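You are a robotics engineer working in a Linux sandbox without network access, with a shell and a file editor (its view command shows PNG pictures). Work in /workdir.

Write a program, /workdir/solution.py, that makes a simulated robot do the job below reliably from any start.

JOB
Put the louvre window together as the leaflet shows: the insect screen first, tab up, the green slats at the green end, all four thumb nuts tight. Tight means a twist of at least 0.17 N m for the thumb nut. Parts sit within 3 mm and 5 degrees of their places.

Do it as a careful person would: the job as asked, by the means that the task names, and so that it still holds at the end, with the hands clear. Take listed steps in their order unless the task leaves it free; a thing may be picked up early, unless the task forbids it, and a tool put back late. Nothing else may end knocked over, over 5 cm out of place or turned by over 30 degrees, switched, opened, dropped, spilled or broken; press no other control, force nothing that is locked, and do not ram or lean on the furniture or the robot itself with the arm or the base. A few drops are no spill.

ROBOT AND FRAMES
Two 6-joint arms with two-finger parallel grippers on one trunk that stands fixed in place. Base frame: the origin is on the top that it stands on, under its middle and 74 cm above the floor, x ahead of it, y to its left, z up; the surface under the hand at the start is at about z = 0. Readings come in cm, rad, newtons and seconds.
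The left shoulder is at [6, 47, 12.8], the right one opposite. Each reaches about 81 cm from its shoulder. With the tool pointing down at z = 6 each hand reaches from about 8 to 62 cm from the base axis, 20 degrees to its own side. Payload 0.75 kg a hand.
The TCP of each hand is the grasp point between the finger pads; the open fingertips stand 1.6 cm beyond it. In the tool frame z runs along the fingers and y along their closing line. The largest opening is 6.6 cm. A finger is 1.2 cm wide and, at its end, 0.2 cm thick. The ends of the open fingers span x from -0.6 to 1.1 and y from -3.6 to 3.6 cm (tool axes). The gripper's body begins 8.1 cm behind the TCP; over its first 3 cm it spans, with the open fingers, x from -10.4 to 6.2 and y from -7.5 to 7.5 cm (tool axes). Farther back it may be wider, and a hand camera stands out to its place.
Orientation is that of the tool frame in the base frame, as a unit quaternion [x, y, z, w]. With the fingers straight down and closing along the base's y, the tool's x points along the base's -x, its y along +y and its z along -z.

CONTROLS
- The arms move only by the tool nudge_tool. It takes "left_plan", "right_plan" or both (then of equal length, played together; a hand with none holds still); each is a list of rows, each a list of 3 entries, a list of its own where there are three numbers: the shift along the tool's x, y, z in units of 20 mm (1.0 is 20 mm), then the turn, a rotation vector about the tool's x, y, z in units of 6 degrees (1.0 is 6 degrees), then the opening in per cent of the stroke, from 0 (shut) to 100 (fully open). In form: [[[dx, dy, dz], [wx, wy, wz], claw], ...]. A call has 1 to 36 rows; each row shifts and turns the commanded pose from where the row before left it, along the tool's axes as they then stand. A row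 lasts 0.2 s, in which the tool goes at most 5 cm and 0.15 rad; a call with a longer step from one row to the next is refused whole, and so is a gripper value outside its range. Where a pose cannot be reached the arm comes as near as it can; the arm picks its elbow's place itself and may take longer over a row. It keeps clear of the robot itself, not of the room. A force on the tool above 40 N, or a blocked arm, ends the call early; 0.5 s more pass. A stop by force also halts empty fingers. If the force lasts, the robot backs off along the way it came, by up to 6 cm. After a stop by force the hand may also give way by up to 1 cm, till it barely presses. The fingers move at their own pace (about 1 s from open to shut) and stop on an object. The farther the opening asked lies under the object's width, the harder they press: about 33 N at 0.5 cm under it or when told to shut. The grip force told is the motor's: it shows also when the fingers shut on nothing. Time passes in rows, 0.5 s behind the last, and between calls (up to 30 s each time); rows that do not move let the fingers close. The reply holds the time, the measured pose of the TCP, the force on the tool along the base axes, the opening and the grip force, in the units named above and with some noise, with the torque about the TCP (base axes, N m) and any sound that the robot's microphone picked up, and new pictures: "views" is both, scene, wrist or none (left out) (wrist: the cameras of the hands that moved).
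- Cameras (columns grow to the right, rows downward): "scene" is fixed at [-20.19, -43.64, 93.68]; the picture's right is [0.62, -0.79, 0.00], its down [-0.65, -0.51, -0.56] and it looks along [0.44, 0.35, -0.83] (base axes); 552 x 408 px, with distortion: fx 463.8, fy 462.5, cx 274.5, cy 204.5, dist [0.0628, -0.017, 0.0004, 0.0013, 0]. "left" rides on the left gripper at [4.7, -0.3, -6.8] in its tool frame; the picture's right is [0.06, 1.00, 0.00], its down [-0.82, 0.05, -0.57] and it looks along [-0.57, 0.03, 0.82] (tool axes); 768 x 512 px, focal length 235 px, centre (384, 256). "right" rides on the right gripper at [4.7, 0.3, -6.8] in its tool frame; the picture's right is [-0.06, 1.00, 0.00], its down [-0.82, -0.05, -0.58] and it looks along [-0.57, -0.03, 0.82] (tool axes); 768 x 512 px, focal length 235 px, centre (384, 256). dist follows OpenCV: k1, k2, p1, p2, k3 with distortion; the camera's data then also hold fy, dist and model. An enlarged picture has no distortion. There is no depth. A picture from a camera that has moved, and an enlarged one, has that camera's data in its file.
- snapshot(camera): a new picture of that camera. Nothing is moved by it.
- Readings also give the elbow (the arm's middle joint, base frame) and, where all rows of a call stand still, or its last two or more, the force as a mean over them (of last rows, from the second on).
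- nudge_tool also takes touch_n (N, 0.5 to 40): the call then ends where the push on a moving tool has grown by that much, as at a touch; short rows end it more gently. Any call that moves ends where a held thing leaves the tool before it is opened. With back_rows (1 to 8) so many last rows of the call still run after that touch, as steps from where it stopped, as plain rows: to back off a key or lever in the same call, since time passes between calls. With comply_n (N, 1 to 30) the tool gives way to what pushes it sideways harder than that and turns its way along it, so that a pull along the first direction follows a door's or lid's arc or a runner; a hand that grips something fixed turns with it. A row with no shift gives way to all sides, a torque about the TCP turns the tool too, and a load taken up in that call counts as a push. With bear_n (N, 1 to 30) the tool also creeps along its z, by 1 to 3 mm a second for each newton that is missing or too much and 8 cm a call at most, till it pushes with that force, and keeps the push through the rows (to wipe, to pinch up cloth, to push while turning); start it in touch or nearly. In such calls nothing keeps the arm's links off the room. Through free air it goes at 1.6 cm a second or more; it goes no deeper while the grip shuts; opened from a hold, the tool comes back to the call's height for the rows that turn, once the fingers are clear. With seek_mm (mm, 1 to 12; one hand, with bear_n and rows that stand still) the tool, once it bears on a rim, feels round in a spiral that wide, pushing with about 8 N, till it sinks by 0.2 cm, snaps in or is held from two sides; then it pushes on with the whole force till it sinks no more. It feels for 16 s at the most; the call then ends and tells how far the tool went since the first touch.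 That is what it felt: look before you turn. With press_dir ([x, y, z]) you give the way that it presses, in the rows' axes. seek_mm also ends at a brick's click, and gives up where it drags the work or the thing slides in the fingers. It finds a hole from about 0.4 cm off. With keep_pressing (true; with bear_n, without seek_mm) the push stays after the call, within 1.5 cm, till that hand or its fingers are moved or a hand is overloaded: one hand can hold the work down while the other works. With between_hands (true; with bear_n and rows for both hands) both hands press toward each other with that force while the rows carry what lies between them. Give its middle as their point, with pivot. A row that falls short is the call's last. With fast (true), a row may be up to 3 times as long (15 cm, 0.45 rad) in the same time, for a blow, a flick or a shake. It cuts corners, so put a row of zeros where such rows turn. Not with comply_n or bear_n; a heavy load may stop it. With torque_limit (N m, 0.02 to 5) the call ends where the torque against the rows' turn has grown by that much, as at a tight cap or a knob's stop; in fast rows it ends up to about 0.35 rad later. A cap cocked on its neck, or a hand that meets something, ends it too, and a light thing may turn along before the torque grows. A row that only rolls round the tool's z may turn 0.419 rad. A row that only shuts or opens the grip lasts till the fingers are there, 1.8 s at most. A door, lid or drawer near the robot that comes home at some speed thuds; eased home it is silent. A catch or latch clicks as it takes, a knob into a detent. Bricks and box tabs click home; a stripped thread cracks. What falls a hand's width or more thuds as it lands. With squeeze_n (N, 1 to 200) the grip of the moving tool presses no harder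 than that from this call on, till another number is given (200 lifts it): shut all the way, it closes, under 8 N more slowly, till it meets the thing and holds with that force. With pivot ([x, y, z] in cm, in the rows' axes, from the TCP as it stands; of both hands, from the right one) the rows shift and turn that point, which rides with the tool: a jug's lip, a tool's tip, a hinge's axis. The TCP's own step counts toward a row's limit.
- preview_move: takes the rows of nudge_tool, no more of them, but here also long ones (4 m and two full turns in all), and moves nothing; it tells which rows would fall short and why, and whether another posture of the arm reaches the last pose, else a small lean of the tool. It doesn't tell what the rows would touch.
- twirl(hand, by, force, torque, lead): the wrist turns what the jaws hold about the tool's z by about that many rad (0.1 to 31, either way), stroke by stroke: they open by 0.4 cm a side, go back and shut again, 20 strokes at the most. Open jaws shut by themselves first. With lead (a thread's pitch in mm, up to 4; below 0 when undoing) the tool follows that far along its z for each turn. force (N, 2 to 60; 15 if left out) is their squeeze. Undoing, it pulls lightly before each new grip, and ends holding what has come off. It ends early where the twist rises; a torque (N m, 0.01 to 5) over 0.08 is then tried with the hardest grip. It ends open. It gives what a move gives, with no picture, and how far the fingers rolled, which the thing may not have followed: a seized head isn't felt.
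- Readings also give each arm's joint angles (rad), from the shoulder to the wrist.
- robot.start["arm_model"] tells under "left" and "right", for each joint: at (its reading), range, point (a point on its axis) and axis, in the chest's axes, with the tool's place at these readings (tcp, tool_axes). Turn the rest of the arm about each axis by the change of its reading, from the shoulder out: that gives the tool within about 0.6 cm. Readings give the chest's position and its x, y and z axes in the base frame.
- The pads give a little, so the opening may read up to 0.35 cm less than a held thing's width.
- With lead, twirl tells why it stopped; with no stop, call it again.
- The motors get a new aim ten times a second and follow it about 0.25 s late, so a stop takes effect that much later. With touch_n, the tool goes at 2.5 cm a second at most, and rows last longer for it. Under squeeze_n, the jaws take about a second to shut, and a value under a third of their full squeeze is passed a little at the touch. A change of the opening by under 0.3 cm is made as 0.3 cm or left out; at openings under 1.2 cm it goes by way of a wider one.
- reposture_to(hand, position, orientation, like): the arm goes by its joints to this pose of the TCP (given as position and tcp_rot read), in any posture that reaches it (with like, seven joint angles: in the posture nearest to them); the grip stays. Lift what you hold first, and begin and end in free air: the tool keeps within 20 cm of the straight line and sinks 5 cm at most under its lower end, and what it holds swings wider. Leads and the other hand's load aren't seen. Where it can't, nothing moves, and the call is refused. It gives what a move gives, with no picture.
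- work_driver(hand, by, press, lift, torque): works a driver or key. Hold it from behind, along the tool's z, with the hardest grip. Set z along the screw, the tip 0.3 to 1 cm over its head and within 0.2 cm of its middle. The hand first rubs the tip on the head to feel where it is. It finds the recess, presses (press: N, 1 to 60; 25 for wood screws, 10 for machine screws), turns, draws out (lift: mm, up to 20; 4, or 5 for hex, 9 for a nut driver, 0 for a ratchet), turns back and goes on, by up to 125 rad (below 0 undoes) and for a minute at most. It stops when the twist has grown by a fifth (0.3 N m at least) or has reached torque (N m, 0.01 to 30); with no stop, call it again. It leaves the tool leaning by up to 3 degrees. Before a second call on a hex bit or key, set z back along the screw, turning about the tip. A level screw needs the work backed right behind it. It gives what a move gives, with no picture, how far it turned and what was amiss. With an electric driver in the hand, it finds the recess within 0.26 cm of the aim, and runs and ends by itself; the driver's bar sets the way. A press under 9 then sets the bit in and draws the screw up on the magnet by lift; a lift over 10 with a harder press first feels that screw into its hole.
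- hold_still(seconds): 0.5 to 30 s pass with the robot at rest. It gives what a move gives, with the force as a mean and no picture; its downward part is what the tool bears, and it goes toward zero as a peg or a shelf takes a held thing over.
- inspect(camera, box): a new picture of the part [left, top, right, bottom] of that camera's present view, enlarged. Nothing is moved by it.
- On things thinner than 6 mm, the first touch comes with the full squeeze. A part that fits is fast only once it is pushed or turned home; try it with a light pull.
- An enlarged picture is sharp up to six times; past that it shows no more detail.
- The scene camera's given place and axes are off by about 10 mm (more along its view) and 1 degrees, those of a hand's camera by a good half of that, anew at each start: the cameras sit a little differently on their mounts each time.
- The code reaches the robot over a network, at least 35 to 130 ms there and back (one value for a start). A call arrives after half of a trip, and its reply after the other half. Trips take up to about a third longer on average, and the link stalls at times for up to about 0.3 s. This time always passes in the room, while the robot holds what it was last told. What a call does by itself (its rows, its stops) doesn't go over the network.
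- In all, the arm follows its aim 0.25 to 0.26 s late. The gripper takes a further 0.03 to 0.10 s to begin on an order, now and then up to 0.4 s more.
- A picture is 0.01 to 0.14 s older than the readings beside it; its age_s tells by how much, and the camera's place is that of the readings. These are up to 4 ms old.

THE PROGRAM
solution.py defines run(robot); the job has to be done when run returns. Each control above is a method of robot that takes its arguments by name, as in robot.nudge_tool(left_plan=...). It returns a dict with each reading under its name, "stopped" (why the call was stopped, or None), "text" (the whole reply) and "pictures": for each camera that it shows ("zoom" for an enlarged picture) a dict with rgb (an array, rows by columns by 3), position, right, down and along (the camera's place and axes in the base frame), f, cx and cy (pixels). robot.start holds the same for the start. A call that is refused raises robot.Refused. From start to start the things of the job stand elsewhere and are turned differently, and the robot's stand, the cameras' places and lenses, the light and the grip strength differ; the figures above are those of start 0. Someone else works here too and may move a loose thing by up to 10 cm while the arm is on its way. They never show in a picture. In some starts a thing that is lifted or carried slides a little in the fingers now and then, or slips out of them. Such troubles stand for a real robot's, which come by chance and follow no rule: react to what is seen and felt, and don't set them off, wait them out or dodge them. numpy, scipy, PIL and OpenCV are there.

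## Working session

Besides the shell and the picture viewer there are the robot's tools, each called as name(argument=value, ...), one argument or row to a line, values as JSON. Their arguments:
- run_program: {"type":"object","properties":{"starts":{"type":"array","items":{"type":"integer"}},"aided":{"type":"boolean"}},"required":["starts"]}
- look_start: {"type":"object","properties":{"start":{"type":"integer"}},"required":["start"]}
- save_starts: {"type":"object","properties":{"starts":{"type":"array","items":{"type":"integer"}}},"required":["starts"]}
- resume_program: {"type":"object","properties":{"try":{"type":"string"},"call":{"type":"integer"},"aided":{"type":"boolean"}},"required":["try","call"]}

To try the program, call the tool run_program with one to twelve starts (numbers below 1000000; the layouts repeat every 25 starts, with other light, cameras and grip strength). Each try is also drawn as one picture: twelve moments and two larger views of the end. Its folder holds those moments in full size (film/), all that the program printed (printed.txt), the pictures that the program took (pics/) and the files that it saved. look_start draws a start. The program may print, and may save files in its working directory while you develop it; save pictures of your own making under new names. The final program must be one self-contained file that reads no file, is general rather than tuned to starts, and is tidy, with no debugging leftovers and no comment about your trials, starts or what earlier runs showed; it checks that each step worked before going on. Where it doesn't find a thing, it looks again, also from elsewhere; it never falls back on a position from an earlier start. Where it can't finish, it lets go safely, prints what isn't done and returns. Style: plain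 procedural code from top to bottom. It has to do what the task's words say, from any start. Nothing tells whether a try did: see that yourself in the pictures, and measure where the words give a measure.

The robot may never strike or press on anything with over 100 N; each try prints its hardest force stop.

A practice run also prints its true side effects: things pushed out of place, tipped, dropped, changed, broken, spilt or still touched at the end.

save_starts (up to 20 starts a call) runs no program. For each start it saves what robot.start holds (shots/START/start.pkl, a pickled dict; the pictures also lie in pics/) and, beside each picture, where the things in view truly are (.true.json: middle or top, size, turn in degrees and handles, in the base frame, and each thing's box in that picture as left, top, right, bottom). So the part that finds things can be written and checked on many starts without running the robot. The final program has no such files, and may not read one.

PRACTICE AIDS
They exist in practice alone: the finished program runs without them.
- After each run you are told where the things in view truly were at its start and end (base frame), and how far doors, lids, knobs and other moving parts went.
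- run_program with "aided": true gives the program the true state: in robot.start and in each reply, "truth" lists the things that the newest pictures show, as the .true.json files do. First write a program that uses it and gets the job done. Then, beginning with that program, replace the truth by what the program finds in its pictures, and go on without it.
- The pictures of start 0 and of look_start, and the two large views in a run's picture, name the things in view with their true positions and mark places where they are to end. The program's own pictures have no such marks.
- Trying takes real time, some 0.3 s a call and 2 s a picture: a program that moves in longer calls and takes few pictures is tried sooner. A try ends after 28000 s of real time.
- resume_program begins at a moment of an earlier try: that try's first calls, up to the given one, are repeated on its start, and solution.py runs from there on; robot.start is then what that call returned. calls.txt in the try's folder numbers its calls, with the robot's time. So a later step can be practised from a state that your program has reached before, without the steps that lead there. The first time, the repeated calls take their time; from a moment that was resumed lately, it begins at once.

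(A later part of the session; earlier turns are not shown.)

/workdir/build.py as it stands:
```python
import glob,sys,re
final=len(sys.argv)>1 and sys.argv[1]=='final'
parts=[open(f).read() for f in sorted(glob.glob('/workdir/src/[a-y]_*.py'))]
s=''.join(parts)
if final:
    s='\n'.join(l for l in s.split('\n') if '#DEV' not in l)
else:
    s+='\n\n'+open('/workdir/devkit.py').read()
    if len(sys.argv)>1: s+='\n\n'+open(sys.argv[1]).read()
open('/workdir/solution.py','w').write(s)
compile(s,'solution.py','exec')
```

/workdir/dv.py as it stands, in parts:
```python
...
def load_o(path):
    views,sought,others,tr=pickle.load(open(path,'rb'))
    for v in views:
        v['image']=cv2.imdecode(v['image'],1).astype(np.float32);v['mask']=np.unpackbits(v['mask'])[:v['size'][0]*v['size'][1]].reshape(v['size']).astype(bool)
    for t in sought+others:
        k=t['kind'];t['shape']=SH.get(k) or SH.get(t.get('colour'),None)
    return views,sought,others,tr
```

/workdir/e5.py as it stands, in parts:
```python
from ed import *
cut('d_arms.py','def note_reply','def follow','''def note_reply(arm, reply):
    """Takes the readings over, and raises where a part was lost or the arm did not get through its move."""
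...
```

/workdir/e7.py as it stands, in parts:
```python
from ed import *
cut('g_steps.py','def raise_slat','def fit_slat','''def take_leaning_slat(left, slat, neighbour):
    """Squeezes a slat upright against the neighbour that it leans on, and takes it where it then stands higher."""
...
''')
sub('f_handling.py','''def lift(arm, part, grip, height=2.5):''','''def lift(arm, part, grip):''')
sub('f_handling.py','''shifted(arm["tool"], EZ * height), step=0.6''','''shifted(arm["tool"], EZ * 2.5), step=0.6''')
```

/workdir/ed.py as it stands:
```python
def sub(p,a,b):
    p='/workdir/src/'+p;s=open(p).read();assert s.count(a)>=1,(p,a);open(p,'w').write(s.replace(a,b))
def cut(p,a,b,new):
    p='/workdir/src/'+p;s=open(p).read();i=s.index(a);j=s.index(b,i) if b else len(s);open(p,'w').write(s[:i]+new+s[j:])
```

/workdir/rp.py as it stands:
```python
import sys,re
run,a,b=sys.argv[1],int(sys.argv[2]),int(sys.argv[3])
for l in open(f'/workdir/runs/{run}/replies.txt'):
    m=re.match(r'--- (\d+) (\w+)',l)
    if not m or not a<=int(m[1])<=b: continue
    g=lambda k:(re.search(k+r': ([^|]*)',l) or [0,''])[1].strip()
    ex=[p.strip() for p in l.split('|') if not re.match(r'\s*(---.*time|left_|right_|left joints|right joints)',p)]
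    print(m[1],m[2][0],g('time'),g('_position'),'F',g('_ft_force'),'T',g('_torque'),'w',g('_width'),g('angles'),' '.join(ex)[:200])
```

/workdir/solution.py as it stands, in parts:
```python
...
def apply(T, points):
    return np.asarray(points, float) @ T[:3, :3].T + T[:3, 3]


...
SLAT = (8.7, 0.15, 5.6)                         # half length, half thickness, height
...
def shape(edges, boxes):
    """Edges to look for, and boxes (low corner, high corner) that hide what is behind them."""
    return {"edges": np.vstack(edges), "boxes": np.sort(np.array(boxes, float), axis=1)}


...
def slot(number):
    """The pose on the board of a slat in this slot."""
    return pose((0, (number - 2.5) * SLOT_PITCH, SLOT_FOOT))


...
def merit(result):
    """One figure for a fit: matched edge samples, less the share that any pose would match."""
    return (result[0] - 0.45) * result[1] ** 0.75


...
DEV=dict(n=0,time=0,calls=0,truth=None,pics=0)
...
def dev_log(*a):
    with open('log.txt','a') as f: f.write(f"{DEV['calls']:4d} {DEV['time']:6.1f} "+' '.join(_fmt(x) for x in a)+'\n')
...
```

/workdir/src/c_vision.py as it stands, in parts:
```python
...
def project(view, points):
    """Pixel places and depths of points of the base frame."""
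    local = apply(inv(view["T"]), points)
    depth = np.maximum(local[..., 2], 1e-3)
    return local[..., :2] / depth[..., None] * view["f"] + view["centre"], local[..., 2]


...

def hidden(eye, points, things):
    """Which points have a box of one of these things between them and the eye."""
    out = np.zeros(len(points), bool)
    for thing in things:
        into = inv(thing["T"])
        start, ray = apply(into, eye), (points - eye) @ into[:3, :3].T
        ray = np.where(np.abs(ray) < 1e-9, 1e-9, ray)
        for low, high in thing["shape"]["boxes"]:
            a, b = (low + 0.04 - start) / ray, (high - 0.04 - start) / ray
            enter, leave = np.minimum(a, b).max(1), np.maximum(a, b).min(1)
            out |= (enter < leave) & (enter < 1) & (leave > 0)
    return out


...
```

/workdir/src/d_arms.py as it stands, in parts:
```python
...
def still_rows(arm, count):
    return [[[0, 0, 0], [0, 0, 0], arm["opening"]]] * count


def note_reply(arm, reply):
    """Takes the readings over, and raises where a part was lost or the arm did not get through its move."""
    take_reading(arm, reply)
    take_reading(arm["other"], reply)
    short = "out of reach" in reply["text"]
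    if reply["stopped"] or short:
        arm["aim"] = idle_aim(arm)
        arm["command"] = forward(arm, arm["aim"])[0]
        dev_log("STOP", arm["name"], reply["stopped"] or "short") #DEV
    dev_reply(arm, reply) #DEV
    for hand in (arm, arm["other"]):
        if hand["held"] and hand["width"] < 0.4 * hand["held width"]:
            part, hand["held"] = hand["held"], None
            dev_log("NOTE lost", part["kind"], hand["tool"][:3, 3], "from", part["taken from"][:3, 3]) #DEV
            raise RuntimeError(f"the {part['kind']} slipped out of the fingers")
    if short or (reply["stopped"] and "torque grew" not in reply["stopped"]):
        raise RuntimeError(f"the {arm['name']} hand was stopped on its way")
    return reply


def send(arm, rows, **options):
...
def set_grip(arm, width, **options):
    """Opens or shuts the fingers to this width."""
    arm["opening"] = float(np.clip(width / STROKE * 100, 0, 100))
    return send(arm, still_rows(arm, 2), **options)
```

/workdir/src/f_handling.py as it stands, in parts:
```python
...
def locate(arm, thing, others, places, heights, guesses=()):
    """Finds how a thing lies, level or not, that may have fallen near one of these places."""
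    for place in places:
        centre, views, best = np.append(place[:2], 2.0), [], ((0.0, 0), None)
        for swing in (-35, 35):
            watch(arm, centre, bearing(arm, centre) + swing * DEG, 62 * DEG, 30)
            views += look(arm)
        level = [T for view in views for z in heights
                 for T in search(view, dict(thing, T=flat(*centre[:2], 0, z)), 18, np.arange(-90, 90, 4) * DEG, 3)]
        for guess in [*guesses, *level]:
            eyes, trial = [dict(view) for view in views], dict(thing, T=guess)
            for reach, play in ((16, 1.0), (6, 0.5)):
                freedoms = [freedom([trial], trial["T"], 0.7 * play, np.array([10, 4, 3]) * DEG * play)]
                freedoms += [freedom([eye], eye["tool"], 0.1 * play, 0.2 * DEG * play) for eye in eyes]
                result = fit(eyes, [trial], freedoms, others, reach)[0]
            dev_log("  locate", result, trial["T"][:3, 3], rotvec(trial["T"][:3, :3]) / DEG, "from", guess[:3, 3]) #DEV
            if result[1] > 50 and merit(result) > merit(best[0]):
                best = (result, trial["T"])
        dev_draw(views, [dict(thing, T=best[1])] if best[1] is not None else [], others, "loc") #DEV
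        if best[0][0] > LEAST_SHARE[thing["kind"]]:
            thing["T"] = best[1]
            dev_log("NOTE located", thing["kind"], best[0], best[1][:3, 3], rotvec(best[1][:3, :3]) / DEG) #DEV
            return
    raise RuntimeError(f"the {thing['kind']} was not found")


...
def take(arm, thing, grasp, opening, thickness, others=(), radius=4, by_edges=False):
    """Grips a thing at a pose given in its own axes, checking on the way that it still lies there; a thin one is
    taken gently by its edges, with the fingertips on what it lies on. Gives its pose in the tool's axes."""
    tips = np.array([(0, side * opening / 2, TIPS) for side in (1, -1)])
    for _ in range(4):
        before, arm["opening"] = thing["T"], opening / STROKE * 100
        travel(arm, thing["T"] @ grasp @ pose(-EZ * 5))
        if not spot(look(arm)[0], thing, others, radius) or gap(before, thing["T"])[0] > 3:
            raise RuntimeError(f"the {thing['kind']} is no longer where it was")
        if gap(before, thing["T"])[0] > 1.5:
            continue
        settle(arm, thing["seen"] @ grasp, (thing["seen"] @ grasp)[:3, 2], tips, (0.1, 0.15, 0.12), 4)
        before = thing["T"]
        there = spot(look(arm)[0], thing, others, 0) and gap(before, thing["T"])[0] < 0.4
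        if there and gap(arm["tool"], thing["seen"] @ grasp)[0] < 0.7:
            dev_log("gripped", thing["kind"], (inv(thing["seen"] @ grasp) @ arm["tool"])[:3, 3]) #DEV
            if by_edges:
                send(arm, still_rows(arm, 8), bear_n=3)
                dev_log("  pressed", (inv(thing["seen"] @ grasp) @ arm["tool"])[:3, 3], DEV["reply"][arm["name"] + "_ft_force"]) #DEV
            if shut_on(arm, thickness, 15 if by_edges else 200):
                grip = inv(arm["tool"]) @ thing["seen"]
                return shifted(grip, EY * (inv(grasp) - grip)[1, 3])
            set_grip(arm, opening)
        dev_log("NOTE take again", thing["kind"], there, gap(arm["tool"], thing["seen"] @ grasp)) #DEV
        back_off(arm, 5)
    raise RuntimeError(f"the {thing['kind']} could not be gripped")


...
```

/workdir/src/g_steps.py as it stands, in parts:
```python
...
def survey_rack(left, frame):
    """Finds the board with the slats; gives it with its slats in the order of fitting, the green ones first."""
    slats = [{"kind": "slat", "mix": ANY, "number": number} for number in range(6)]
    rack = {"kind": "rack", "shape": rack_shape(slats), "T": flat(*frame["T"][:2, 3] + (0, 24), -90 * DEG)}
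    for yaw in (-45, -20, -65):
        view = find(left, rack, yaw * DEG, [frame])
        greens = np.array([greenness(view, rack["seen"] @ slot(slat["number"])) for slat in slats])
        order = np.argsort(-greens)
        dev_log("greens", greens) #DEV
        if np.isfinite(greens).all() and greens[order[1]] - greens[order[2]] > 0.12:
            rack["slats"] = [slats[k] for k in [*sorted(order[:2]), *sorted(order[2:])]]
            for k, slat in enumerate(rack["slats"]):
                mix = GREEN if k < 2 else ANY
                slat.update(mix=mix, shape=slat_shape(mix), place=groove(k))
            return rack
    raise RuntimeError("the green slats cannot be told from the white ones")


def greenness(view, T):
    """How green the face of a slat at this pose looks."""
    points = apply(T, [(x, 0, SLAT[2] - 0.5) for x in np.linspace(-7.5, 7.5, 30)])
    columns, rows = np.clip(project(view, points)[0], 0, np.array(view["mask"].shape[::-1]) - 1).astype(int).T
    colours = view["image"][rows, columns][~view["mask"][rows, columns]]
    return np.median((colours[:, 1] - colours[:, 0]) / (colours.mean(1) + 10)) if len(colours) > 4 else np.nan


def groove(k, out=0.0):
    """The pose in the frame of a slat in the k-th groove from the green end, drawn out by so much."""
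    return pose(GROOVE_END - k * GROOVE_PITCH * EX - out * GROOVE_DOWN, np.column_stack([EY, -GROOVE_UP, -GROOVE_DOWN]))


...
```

```bash
cd /workdir && grep -v "  locate" runs/047_start8/log.txt | sed -n '/^ 282/,/^ 360/p' | cut -c1-200; python3 rp.py 047_start8 307 316; echo; grep -v "  locate" runs/047_start8/log.txt | sed -n '/^ 394/,/^ 650/p' | cut -c1-160 | grep -v "relate\|spot frame"
```

```text
 282  574.4 NOTE DROP slat 0 4.97 ((13.60 22.80 1.30) -97.00 115 (0.00 2.60))
 282  574.4 NOTE retry dropped
 292  597.1 spot frame 309.65 ((0.69 565 [24.98 -6.35] -90.80) (0.69 565 [24.98 -6.35] -90.78) (0.69 565 [24.91 -6.38] -90.69))
 297  607.9 spot rack 184.80 ((0.70 336 [27.36 20.81] -96.61) (0.70 336 [27.35 20.81] -96.59) (0.40 313 [23.17 21.30] -96.59))
 303  619.5 NOTE located slat (0.93 230) [13.90 22.61 1.25] [-20.27 -18.28 81.96]
 303  619.5 left slat [16.84 31.47 20.63]
 306  629.0 spot slat 51.15 ((0.96 94 [13.89 22.56] -96.47))
 307  631.9   settle [0.12 0.02 0.01] [-0.03 -1.82 2.41 -6.44 -8.32 4.66]
 308  634.5   settle [0.05 0.08 0.09] [-0.93 -4.95 1.30 6.99 -4.83 -9.29]
 310  636.2 spot slat 47.85 ((0.92 89 [13.89 22.48] -96.43))
 310  636.2 gripped slat [0.02 -0.14 -0.14]
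 311  638.5   pressed [-0.20 -0.00 0.20] (-1.80 1.00 6.60)
 312  640.3   width 5.54
 312  640.3 STOP left stopped in row 5 (left hand): the held thing left the tool; the commanded pose is now the measured one
 313  642.1 NOTE retry the left hand was stopped on its way
 314  643.3 NOTE lost slat [13.53 22.23 4.42] from [16.43 22.18 2.43]
 314  643.3 NOTE retry the slat slipped out of the fingers
 324  662.9 spot frame 313.50 ((0.68 568 [24.93 -6.37] -90.64) (0.67 568 [24.98 -6.37] -90.77) (0.67 568 [24.98 -6.36] -90.75))
 329  673.5 spot rack 184.25 ((0.69 334 [27.34 20.81] -96.68) (0.69 334 [27.33 20.79] -96.66) (0.40 313 [23.16 21.30] -96.68))
 335  685.0 NOTE located slat (0.93 230) [14.01 22.66 1.27] [-20.80 -18.79 81.95]
 335  685.0 left slat [16.61 31.53 20.73]
 338  694.9 spot slat 51.15 ((0.94 93 [13.98 22.61] -96.45))
 339  697.8   settle [0.04 0.11 0.04] [3.46 1.06 2.87 -3.24 -5.33 8.44]
 341  699.5 spot slat 48.40 ((0.91 89 [14.00 22.56] -96.43))
 341  699.5 gripped slat [0.05 -0.13 0.05]
 342  701.8   pressed [-0.28 0.06 0.21] (-3.80 1.40 10.20)
 343  703.4   width 5.54
 350  725.4   settle [0.00 0.23 0.16] [-1.21 4.96 -0.55 1.98 5.63 -4.91]
 351  728.0   settle [0.00 0.05 0.12] [2.19 2.03 0.48 -1.53 -5.32 2.48]
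 353  730.2   width 0.23
 360  744.2   settle [0.15 0.00 0.03] [-2.29 -1.70 2.34 -1.30 2.71 1.93]
307 l 631.9 [13.09, 22.22, 3.35] F [0.1, -0.8, 3.7] T [0.11, -0.03, 0.06] w 6.6 [1.641, -0.099, 0.0, 2.492, -0.653, 0.815, 0.337] 
308 l 634.5 [12.99, 22.31, 3.38] F [-1.0, 0.2, 2.4] T [0.13, -0.06, 0.07] w 6.6 [1.641, -0.101, 0.0, 2.491, -0.639, 0.82, 0.323] 
309 l 635.4 [12.94, 22.31, 3.37] F [0.0, 1.5, 0.3] T [-0.09, 0.04, -0.07] w 6.6 [1.642, -0.101, 0.0, 2.491, -0.639, 0.82, 0.326] 
310 l 636.2 [12.94, 22.29, 3.38] F [0.8, -0.2, 0.0] T [-0.02, 0.01, -0.03] w 6.6 [1.644, -0.101, 0.0, 2.491, -0.639, 0.82, 0.326] 
311 l 638.5 [13.16, 22.04, 3.13] F [-1.8, 1.0, 6.6] T [0.16, 0.12, 0.07] w 6.6 [1.634, -0.089, 0.0, 2.491, -0.656, 0.801, 0.337] 
312 l 640.3 [13.21, 21.98, 3.08] F [-1.2, 1.0, 2.4] T [0.01, 0.0, -0.02] w 5.54 [1.628, -0.089, 0.0, 2.492, -0.654, 0.792, 0.335] 
313 l 642.1 [13.47, 21.98, 4.51] F [-0.2, -1.1, -1.8] T [0.09, -0.05, 0.04] w 3.61 [1.62, -0.131, 0.0, 2.471, -0.621, 0.845, 0.276] stopped in row 5 (left hand): the held thing left the tool; the commanded pose is now the measured one
314 r 643.3 [23.07, -36.07, 21.94] F [0.2, -0.1, 0.7] T [0.02, 0.0, 0.02] w 6.6 [0.538, -0.497, 0.0, 2.072, 0.033, 1.602, 0.597] 
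315 l 644.7 [13.46, 21.96, 4.53] F [-0.5, -0.3, 0.1] T [0.03, 0.01, 0.05] w 3.08 [1.62, -0.133, 0.0, 2.471, -0.621, 0.843, 0.274] 
316 l 647.0 [10.74, 22.58, 10.66] F [0.8, -0.3, -2.8] T [-0.12, 0.0, -0.06] w 3.08 [1.737, -0.291, 0.0, 2.372, -0.508, 1.115, 0.206] 

 394  810.0 NOTE DROP slat 2 4.82 ((22.70 22.00 2.00) -96.00 90 (1.80 2.10))
 394  810.0 NOTE retry dropped
 409  844.0 spot rack 177.10 ((0.57 322 [27.43 20.79] -96.59) (0.57 322 [27.43 20.81] -96.61) (0.41 288 [35.83 19.83] -96.62))
 415  854.6 NOTE located slat (0.92 227) [23.03 21.88 1.80] [-1.81 2.10 -95.55]
 415  854.6 left slat [14.59 28.73 17.66]
 418  864.4   bearing [-0.24 -0.28 0.19] (0.80 -0.40 4.80)
 419  868.7   dragged [-0.45 5.87 0.16] (2.90 -5.70 4.70)
 422  877.2 spot slat 63.25 ((0.91 115 [23.84 28.16] -95.09))
 423  880.1   settle [0.06 0.01 0.03] [0.82 -2.28 1.19 1.62 -2.92 0.33]
 425  881.8 spot slat 63.80 ((0.88 116 [23.88 28.16] -95.20))
 425  881.8 gripped slat [-0.01 -0.03 -0.02]
 426  884.1   pressed [-0.13 0.23 0.28] (-0.50 -0.40 2.60)
 427  885.7   width 5.57
 434  907.2   settle [0.06 0.20 0.01] [0.57 -1.41 5.04 -3.42 0.13 0.94]
 435  909.9   settle [0.02 0.11 0.00] [-0.87 -0.71 3.60 2.46 -0.92 -6.81]
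 437  912.4   width 0.23
 444  926.9   settle [0.05 0.15 0.04] [3.04 -2.29 0.52 -3.82 5.08 1.33]
 445  929.6   settle [0.16 0.00 0.07] [-3.60 -1.27 5.94 3.95 -1.43 -6.53]
 447  932.2   width 0.21
 458  959.0   settle [0.09 0.19 0.04] [0.23 -0.29 1.92 -3.10 4.01 5.30]
 459  961.7   settle [0.10 0.10 0.07] [1.93 1.25 -0.58 -7.97 3.14 8.71]
 462  966.2 entered slat [0.82 1.03] (-1.60 3.60 -0.20)
 467  973.8 left slat [0.04 0.05 0.02]
 467  973.8 SAVED slat4
 470  982.7 spot rack 118.80 ((0.73 218 [27.38 20.77] -96.60) (0.73 218 [27.39 20.76] -96.58) (0.68 180 [27.83 24.65] -96.52))
 471  985.9   settle [0.07 0.05 0.17] [-2.23 1.20 5.17 3.76 -6.81 9.21]
 472  988.6   settle [0.10 0.01 0.15] [1.21 -0.33 -5.75 1.45 7.50 5.22]
 473  991.2   settle [0.05 0.07 0.03] [0.30 -3.85 4.36 4.13 -5.05 -1.37]
 475  992.9 spot rack 80.30 ((0.60 147 [27.38 20.73] -96.59))
 475  992.9 gripped rack [0.06 -0.06 -0.03]
 476  994.4   width 0.21
 481 1000.6 NOTE DROP slat 3 4.04 ((29.50 21.70 4.60) -98.00 0 (1.80 7.40))
 481 1000.6 NOTE retry dropped
 496 1034.7 spot rack 168.85 ((0.79 307 [27.41 20.79] -96.60) (0.52 295 [31.62 20.30] -96.64) (0.47 305 [23.23 21.27] -96.59))
 502 1045.2 NOTE located slat (0.87 210) [18.31 22.81 1.98] [-1.08 -0.87 83.37]
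 502 1045.2 left slat [12.14 25.95 15.45]
 505 1054.3   bearing [-0.25 -0.30 0.39] (0.40 0.30 2.20)
 506 1058.3   dragged [-0.38 5.33 0.62] (1.60 -5.30 7.20)
 509 1066.9 spot slat 63.25 ((0.56 115 [18.88 28.41] -98.41))
 510 1069.8   settle [0.12 0.04 0.17] [5.27 -1.53 -5.75 -2.09 6.98 7.69]
 511 1072.4   settle [0.03 0.10 0.12] [-1.04 -6.48 1.57 -1.76 -3.74 -2.96]
 513 1074.1 spot slat 63.80 ((0.56 116 [18.99 28.30] -98.38))
 513 1074.1 gripped slat [0.00 -0.10 0.29]
 514 1076.4   pressed [-0.20 0.19 0.47] (0.60 0.70 2.10)
 515 1080.4   width 0.00
 516 1082.2 NOTE take again slat True (0.70 0.03)
 520 1088.7 spot slat 63.25 ((0.28 115 [19.16 28.33] -96.09))
 520 1088.7 NOTE retry the slat is no longer where it was
 535 1118.3 spot rack 168.30 ((0.70 307 [26.50 21.80] -96.11) (0.51 278 [18.06 22.75] -96.10) (0.50 304 [30.62 21.43] -96.10))
 541 1128.7 NOTE located slat (0.83 203) [17.27 23.86 1.98] [-1.24 -1.12 83.78]
 541 1128.7 left slat [13.23 26.77 16.17]
 544 1138.0   bearing [-0.27 -0.38 0.22] (0.10 -0.50 2.20)
 545 1141.8   dragged [-0.47 5.10 0.61] (1.40 -5.00 5.70)
 548 1150.4 spot slat 63.25 ((0.55 115 [17.79 29.47] -98.06))
 549 1153.2   settle [0.08 0.13 0.31] [-0.96 -10.36 -4.42 -0.21 6.62 -0.71]
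 550 1155.9   settle [0.10 0.12 0.05] [5.83 4.34 -5.24 -6.38 0.99 7.69]
 552 1157.5 spot slat 63.80 ((0.53 116 [17.88 29.45] -98.08))
 552 1157.5 gripped slat [-0.10 -0.04 0.33]
 553 1159.8   pressed [-0.33 0.22 0.48] (0.40 -0.20 1.90)
 554 1164.0   width 0.00
 555 1165.8 NOTE take again slat True (0.71 0.02)
 559 1172.4 spot slat 63.25 ((0.55 115 [17.64 29.31] -97.94))
 560 1175.3   settle [0.05 0.06 0.22] [-4.00 -3.61 -6.57 4.65 10.38 -6.40]
 561 1178.0   settle [0.06 0.01 0.10] [5.12 -5.61 0.87 -3.70 -0.69 5.63]
 563 1179.6 spot slat 63.80 ((0.55 115 [17.76 29.40] -97.91))
 563 1179.6 gripped slat [-0.17 -0.15 0.29]
 564 1181.9   pressed [-0.41 0.08 0.49] (-0.70 -0.90 2.30)
 565 1186.1   width 0.00
 566 1188.0 NOTE take again slat True (0.67 0.02)
 570 1194.5 spot slat 63.25 ((0.54 116 [17.08 29.41] -96.57))
 571 1197.4   settle [0.08 0.19 0.23] [-1.21 -0.30 -9.33 -3.03 9.13 2.92]
 572 1200.1   settle [0.17 0.04 0.31] [1.26 -8.47 -6.91 4.80 10.63 -4.10]
 573 1202.7   settle [0.09 0.07 0.40] [3.79 -9.18 -10.07 -2.57 18.84 1.54]
 574 1205.3   settle [0.10 0.02 0.44] [2.39 -11.34 -10.38 2.83 23.06 -3.39]
 576 1207.0 spot slat 63.80 ((0.56 114 [17.15 29.57] -96.59))
 576 1207.0 gripped slat [-0.16 -0.29 -0.07]
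 577 1209.3   pressed [-0.37 -0.04 -0.09] (-0.40 -0.20 2.50)
 578 1213.3   width 0.00
 579 1215.2 NOTE take again slat True (0.39 0.01)
 583 1222.1 spot slat 63.25 ((0.56 115 [17.00 29.40] -96.68))
 583 1222.1 STOP left short
 584 1224.0 NOTE retry the left hand was stopped on its way
 599 1253.7 spot rack 168.85 ((0.71 308 [25.82 22.79] -96.63) (0.52 276 [17.41 23.82] -96.64) (0.50 306 [29.93 22.38] -96.65))
 605 1264.2 NOTE located slat (0.79 179) [16.59 24.92 1.79] [-0.78 -0.59 83.29]
 605 1264.2 left slat [13.82 27.69 16.65]
 608 1273.4   bearing [-0.16 -0.31 0.26] (0.40 -1.10 1.30)
 609 1277.2   dragged [-0.32 5.36 0.43] (1.50 -5.90 3.90)
 612 1286.0 spot slat 63.25 ((0.50 115 [17.25 31.28] -97.78))
 612 1286.0 STOP left short
 613 1287.2 NOTE retry the left hand was stopped on its way
 628 1316.6 spot rack 168.85 ((0.70 308 [25.69 23.21] -97.86) (0.50 280 [17.37 24.36] -97.88) (0.49 302 [29.85 22.63] -97.90))
 634 1327.0 NOTE located slat (0.89 128) [27.83 23.93 3.95] [-61.76 76.36 -72.12]
 634 1327.0 left slat [12.29 23.59 20.28]
 637 1336.7 spot slat 31.35 ((0.93 57 [27.98 24.09] -97.80))
 638 1339.6   settle [0.14 0.05 0.03] [-1.92 -0.95 2.21 -0.77 1.89 -7.14]
 639 1342.3   settle [0.01 0.03 0.03] [0.56 0.74 0.37 -0.44 0.50 0.83]
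 641 1344.0 spot slat 30.80 ((0.88 56 [27.97 24.10] -97.81))
 641 1344.0 gripped slat [-0.04 -0.05 0.06]
 642 1345.5   width 0.21
 649 1364.8   settle [0.04 0.12 0.17] [-1.93 4.60 -3.59 2.42 7.65 -0.77]
 652 1369.3 entered slat [0.97 1.05] (-1.80 2.90 0.50)
 657 1376.7 left slat [0.08 0.09 0.01]
 657 1376.7 SAVED slat5
 660 1385.5 spot rack 128.70 ((0.73 236 [25.69 23.19] -97.72) (0.73 236 [25.69 23.16] -97.68) (0.71 221 [25.89 24.76] -97.65))
 661 1388.7   settle [0.01 0.13 0.14] [-0.53 1.70 2.74 4.29 -0.40 1.48]
 662 1391.4   settle [0.10 0.07 0.10] [1.58 0.18 3.83 3.46 -6.27 -0.27]
 664 1393.0 spot rack 82.50 ((0.59 151 [25.69 23.20] -97.74))
 664 1393.0 gripped rack [-0.08 -0.07 0.12]
 665 1394.5   width 0.21
 670 1400.7 NOTE DROP slat 5 3.26 ((35.80 21.40 4.70) -97.00 1 (1.90 7.50))
 670 1400.7 NOTE retry dropped
 685 1434.3 spot rack 175.45 ((0.79 320 [25.74 23.23] -97.76) (0.79 320 [25.74 23.23] -97.78) (0.67 312 [21.55 23.80] -97.76))
 691 1444.7 NOTE located slat (0.83 224) [35.94 21.42 4.58] [-66.06 74.23 -74.21]
 691 1444.7 left slat [20.30 18.98 16.39]
 694 1454.7 spot slat 56.10 ((0.93 102 [36.04 21.38] -96.74))
 695 1457.6   settle [0.09 0.11 0.11] [1.69 1.97 0.99 3.49 0.15 -2.08]
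 697 1459.2 spot slat 55.55 ((0.90 102 [36.02 21.33] -96.79))
 697 1459.2 gripped slat [-0.01 -0.09 0.06]
 698 1460.8   width 0.21
 705 1480.6   settle [0.02 0.17 0.10] [-0.54 2.97 -0.88 -6.62 3.27 2.72]
 706 1483.3   settle [0.02 0.22 0.07] [-0.61 1.70 1.99 -2.00 -1.36 5.58]
 707 1485.9   settle [0.03 0.07 0.02] [0.84 0.66 -3.47 -5.77 3.78 6.36]
 710 1490.4 entered slat [0.83 1.00] (-1.00 2.00 -0.40)
 715 1498.1 left slat [0.14 0.08 0.01]
```

```bash
cd /workdir && python3 - <<'E'
from ed import *
sub('f_handling.py','''            if by_edges:
                send(arm, still_rows(arm, 8), bear_n=3)
''','''            for width in (opening, thickness + 0.2) if by_edges else ():
                set_grip(arm, width)
                send(arm, still_rows(arm, 8), bear_n=4)
''')
sub('d_arms.py','''        if hand["held"] and hand["width"] < 0.4 * hand["held width"]:''','''        if hand["held"] and hand["width"] < max(0.4 * hand["held width"], hand["held width"] - 1.2):''')
cut('g_steps.py','def greenness(','def groove(','')
sub('g_steps.py','''        greens = np.array([greenness(view, rack["seen"] @ slot(slat["number"])) for slat in slats])
''','''        tops = [apply(rack["seen"] @ slot(k), np.linspace((-7.5, 0, SLAT[2] - 0.5), (7.5, 0, SLAT[2] - 0.5))) for k in range(6)]
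        greens = np.array([tint(view, points) @ (-1, 1, 0) for points in tops])
''')
sub('c_vision.py','''def hidden(''','''def tint(view, points):
    """The colour that these points have in the picture, relative to their brightness."""
    columns, rows = np.clip(project(view, points)[0], 0, np.array(view["mask"].shape[::-1]) - 1).astype(int).T
    colours = view["image"][rows, columns][~view["mask"][rows, columns]]
    return np.median(colours / (colours.mean(1, keepdims=True) + 10), axis=0) if len(colours) > 6 else np.full(3, np.nan)


def hidden(''')
sub('f_handling.py','''            if result[1] > 50 and merit(result) > merit(best[0]):
''','''            middle = apply(trial["T"], np.linspace((-7, -1, 0.2), (7, 1, 0.2)))
            wood = thing["kind"] == "slat" and all(tint(eye, middle) @ (1, 0, -1) > 0.25 for eye in eyes)
            if result[0] > 0.55: dev_log("  tint", [tint(eye, middle) @ (1, 0, -1) for eye in eyes]) #DEV
            if result[1] > 50 and merit(result) > merit(best[0]) and not wood:
''')
E
cat > t4.py <<'E'
import glob,sys,pickle
exec(open('solution.py').read().split('import pickle,time')[0])
from dv import load_o
import pickle
for f in sorted(glob.glob('runs/04*/o/*loc.pkl')):
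    views,sought,others,truth=load_o(f)
    if not sought: continue
    T=sought[0]['T'];m=apply(T,np.linspace((-7,-1,.2),(7,1,.2)))
    print(f,T[:3,3].round(1),[round(float(tint(v,m)@(1,0,-1)),2) for v in views])
E
python3 build.py; python3 t4.py
```

```text
runs/040_start8/o/0119_2loc.pkl [21.  21.5  3.3] [-0.14, 0.02]
runs/041_start8/o/0119_2loc.pkl [19.  21.8  3.4] [-0.27, -0.27]
runs/041_start8/o/0146_6loc.pkl [19.  21.8  3.4] [-0.28, -0.27]
runs/042_start8/o/0119_2loc.pkl [19.  21.8  3.4] [-0.27, -0.27]
runs/042_start8/o/0145_6loc.pkl [21.2 21.5  3.4] [0.13, -0.05]
runs/043_start8/o/0119_2loc.pkl [19.  21.8  3.4] [-0.27, -0.27]
runs/043_start8/o/0144_6loc.pkl [21.2 21.5  3.3] [0.12, -0.05]
runs/044_start8/o/0128_5loc.pkl [23.3 21.6  3.4] [-0.26, -0.25]
runs/044_start8/o/0165_0loc.pkl [22.5 21.7  2.7] [-0.02, -0.02]
runs/044_start8/o/0171_1loc.pkl [22.1 22.3  4.6] [-0.02, -0.02]
runs/044_start8/o/0221_2loc.pkl [22.1 22.3  4.5] [-0.02, -0.01]
runs/044_start8/o/0245_6loc.pkl [22.1 22.3  4.5] [-0.02, -0.01]
runs/044_start8/o/0295_7loc.pkl [22.5 21.7  2.7] [-0.02, -0.02]
runs/044_start8/o/0301_8loc.pkl [22.5 21.7  2.6] [-0.02, -0.02]
runs/044_start8/o/0307_9loc.pkl [22.5 21.7  2.7] [-0.02, -0.02]
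runs/045_start8/o/0128_5loc.pkl [23.3 21.6  3.4] [-0.25, -0.25]
runs/045_start8/o/0214_4loc.pkl [33.7 20.2  3.2] [0.18, -0.01]
runs/045_start8/o/0271_4loc.pkl [13.5 22.9  1.1] [-0.01, -0.01]
runs/045_start8/o/0297_8loc.pkl [13.5 22.9  1.1] [-0.01, -0.01]
runs/045_start8/o/0322_2loc.pkl [13.4 22.9  1.1] [-0.01, -0.01]
runs/045_start8/o/0348_6loc.pkl [13.5 22.8  1.1] [-0.01, -0.01]
runs/045_start8/o/0374_0loc.pkl [13.5 22.9  1.1] [-0.01, -0.01]
runs/046_start8/o/0128_5loc.pkl [22.4 21.6  1.6] [-0.27, -0.26]
runs/046_start8/o/0190_6loc.pkl [22.6 21.5  1.7] [-0.27, -0.25]
runs/046_start8/o/0257_7loc.pkl [22.7 21.4  1.7] [-0.27, -0.26]
runs/046_start8/o/0318_8loc.pkl [22.9 21.2  1.6] [-0.27, -0.26]
runs/046_start8/o/0385_9loc.pkl [23.  21.   1.7] [-0.27, -0.26]
runs/047_start8/o/0128_5loc.pkl [23.3 21.6  3.4] [-0.25, -0.24]
runs/047_start8/o/0216_4loc.pkl [31.6 20.5  3.3] [-0.3, -0.28]
runs/047_start8/o/0303_3loc.pkl [13.9 22.6  1.3] [-0.01, -0.01]
runs/047_start8/o/0335_8loc.pkl [14.  22.7  1.3] [-0.01, -0.01]
runs/047_start8/o/0415_8loc.pkl [23.  21.9  1.8] [-0.01, -0.01]
runs/047_start8/o/0502_8loc.pkl [18.3 22.8  2. ] [0.5, 0.48]
runs/047_start8/o/0541_4loc.pkl [17.3 23.9  2. ] [0.49, 0.48]
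runs/047_start8/o/0605_4loc.pkl [16.6 24.9  1.8] [0.49, 0.48]
runs/047_start8/o/0634_8loc.pkl [27.8 23.9  4. ] [0.09, 0.1]
runs/047_start8/o/0691_8loc.pkl [35.9 21.4  4.6] [0.12, 0.08]
```

```bash
cd /workdir && sed -i 's/@ (1, 0, -1) > 0.25/@ (1, 0, -1) > 0.28/' src/f_handling.py && python3 build.py
```

```text
(no output)
```

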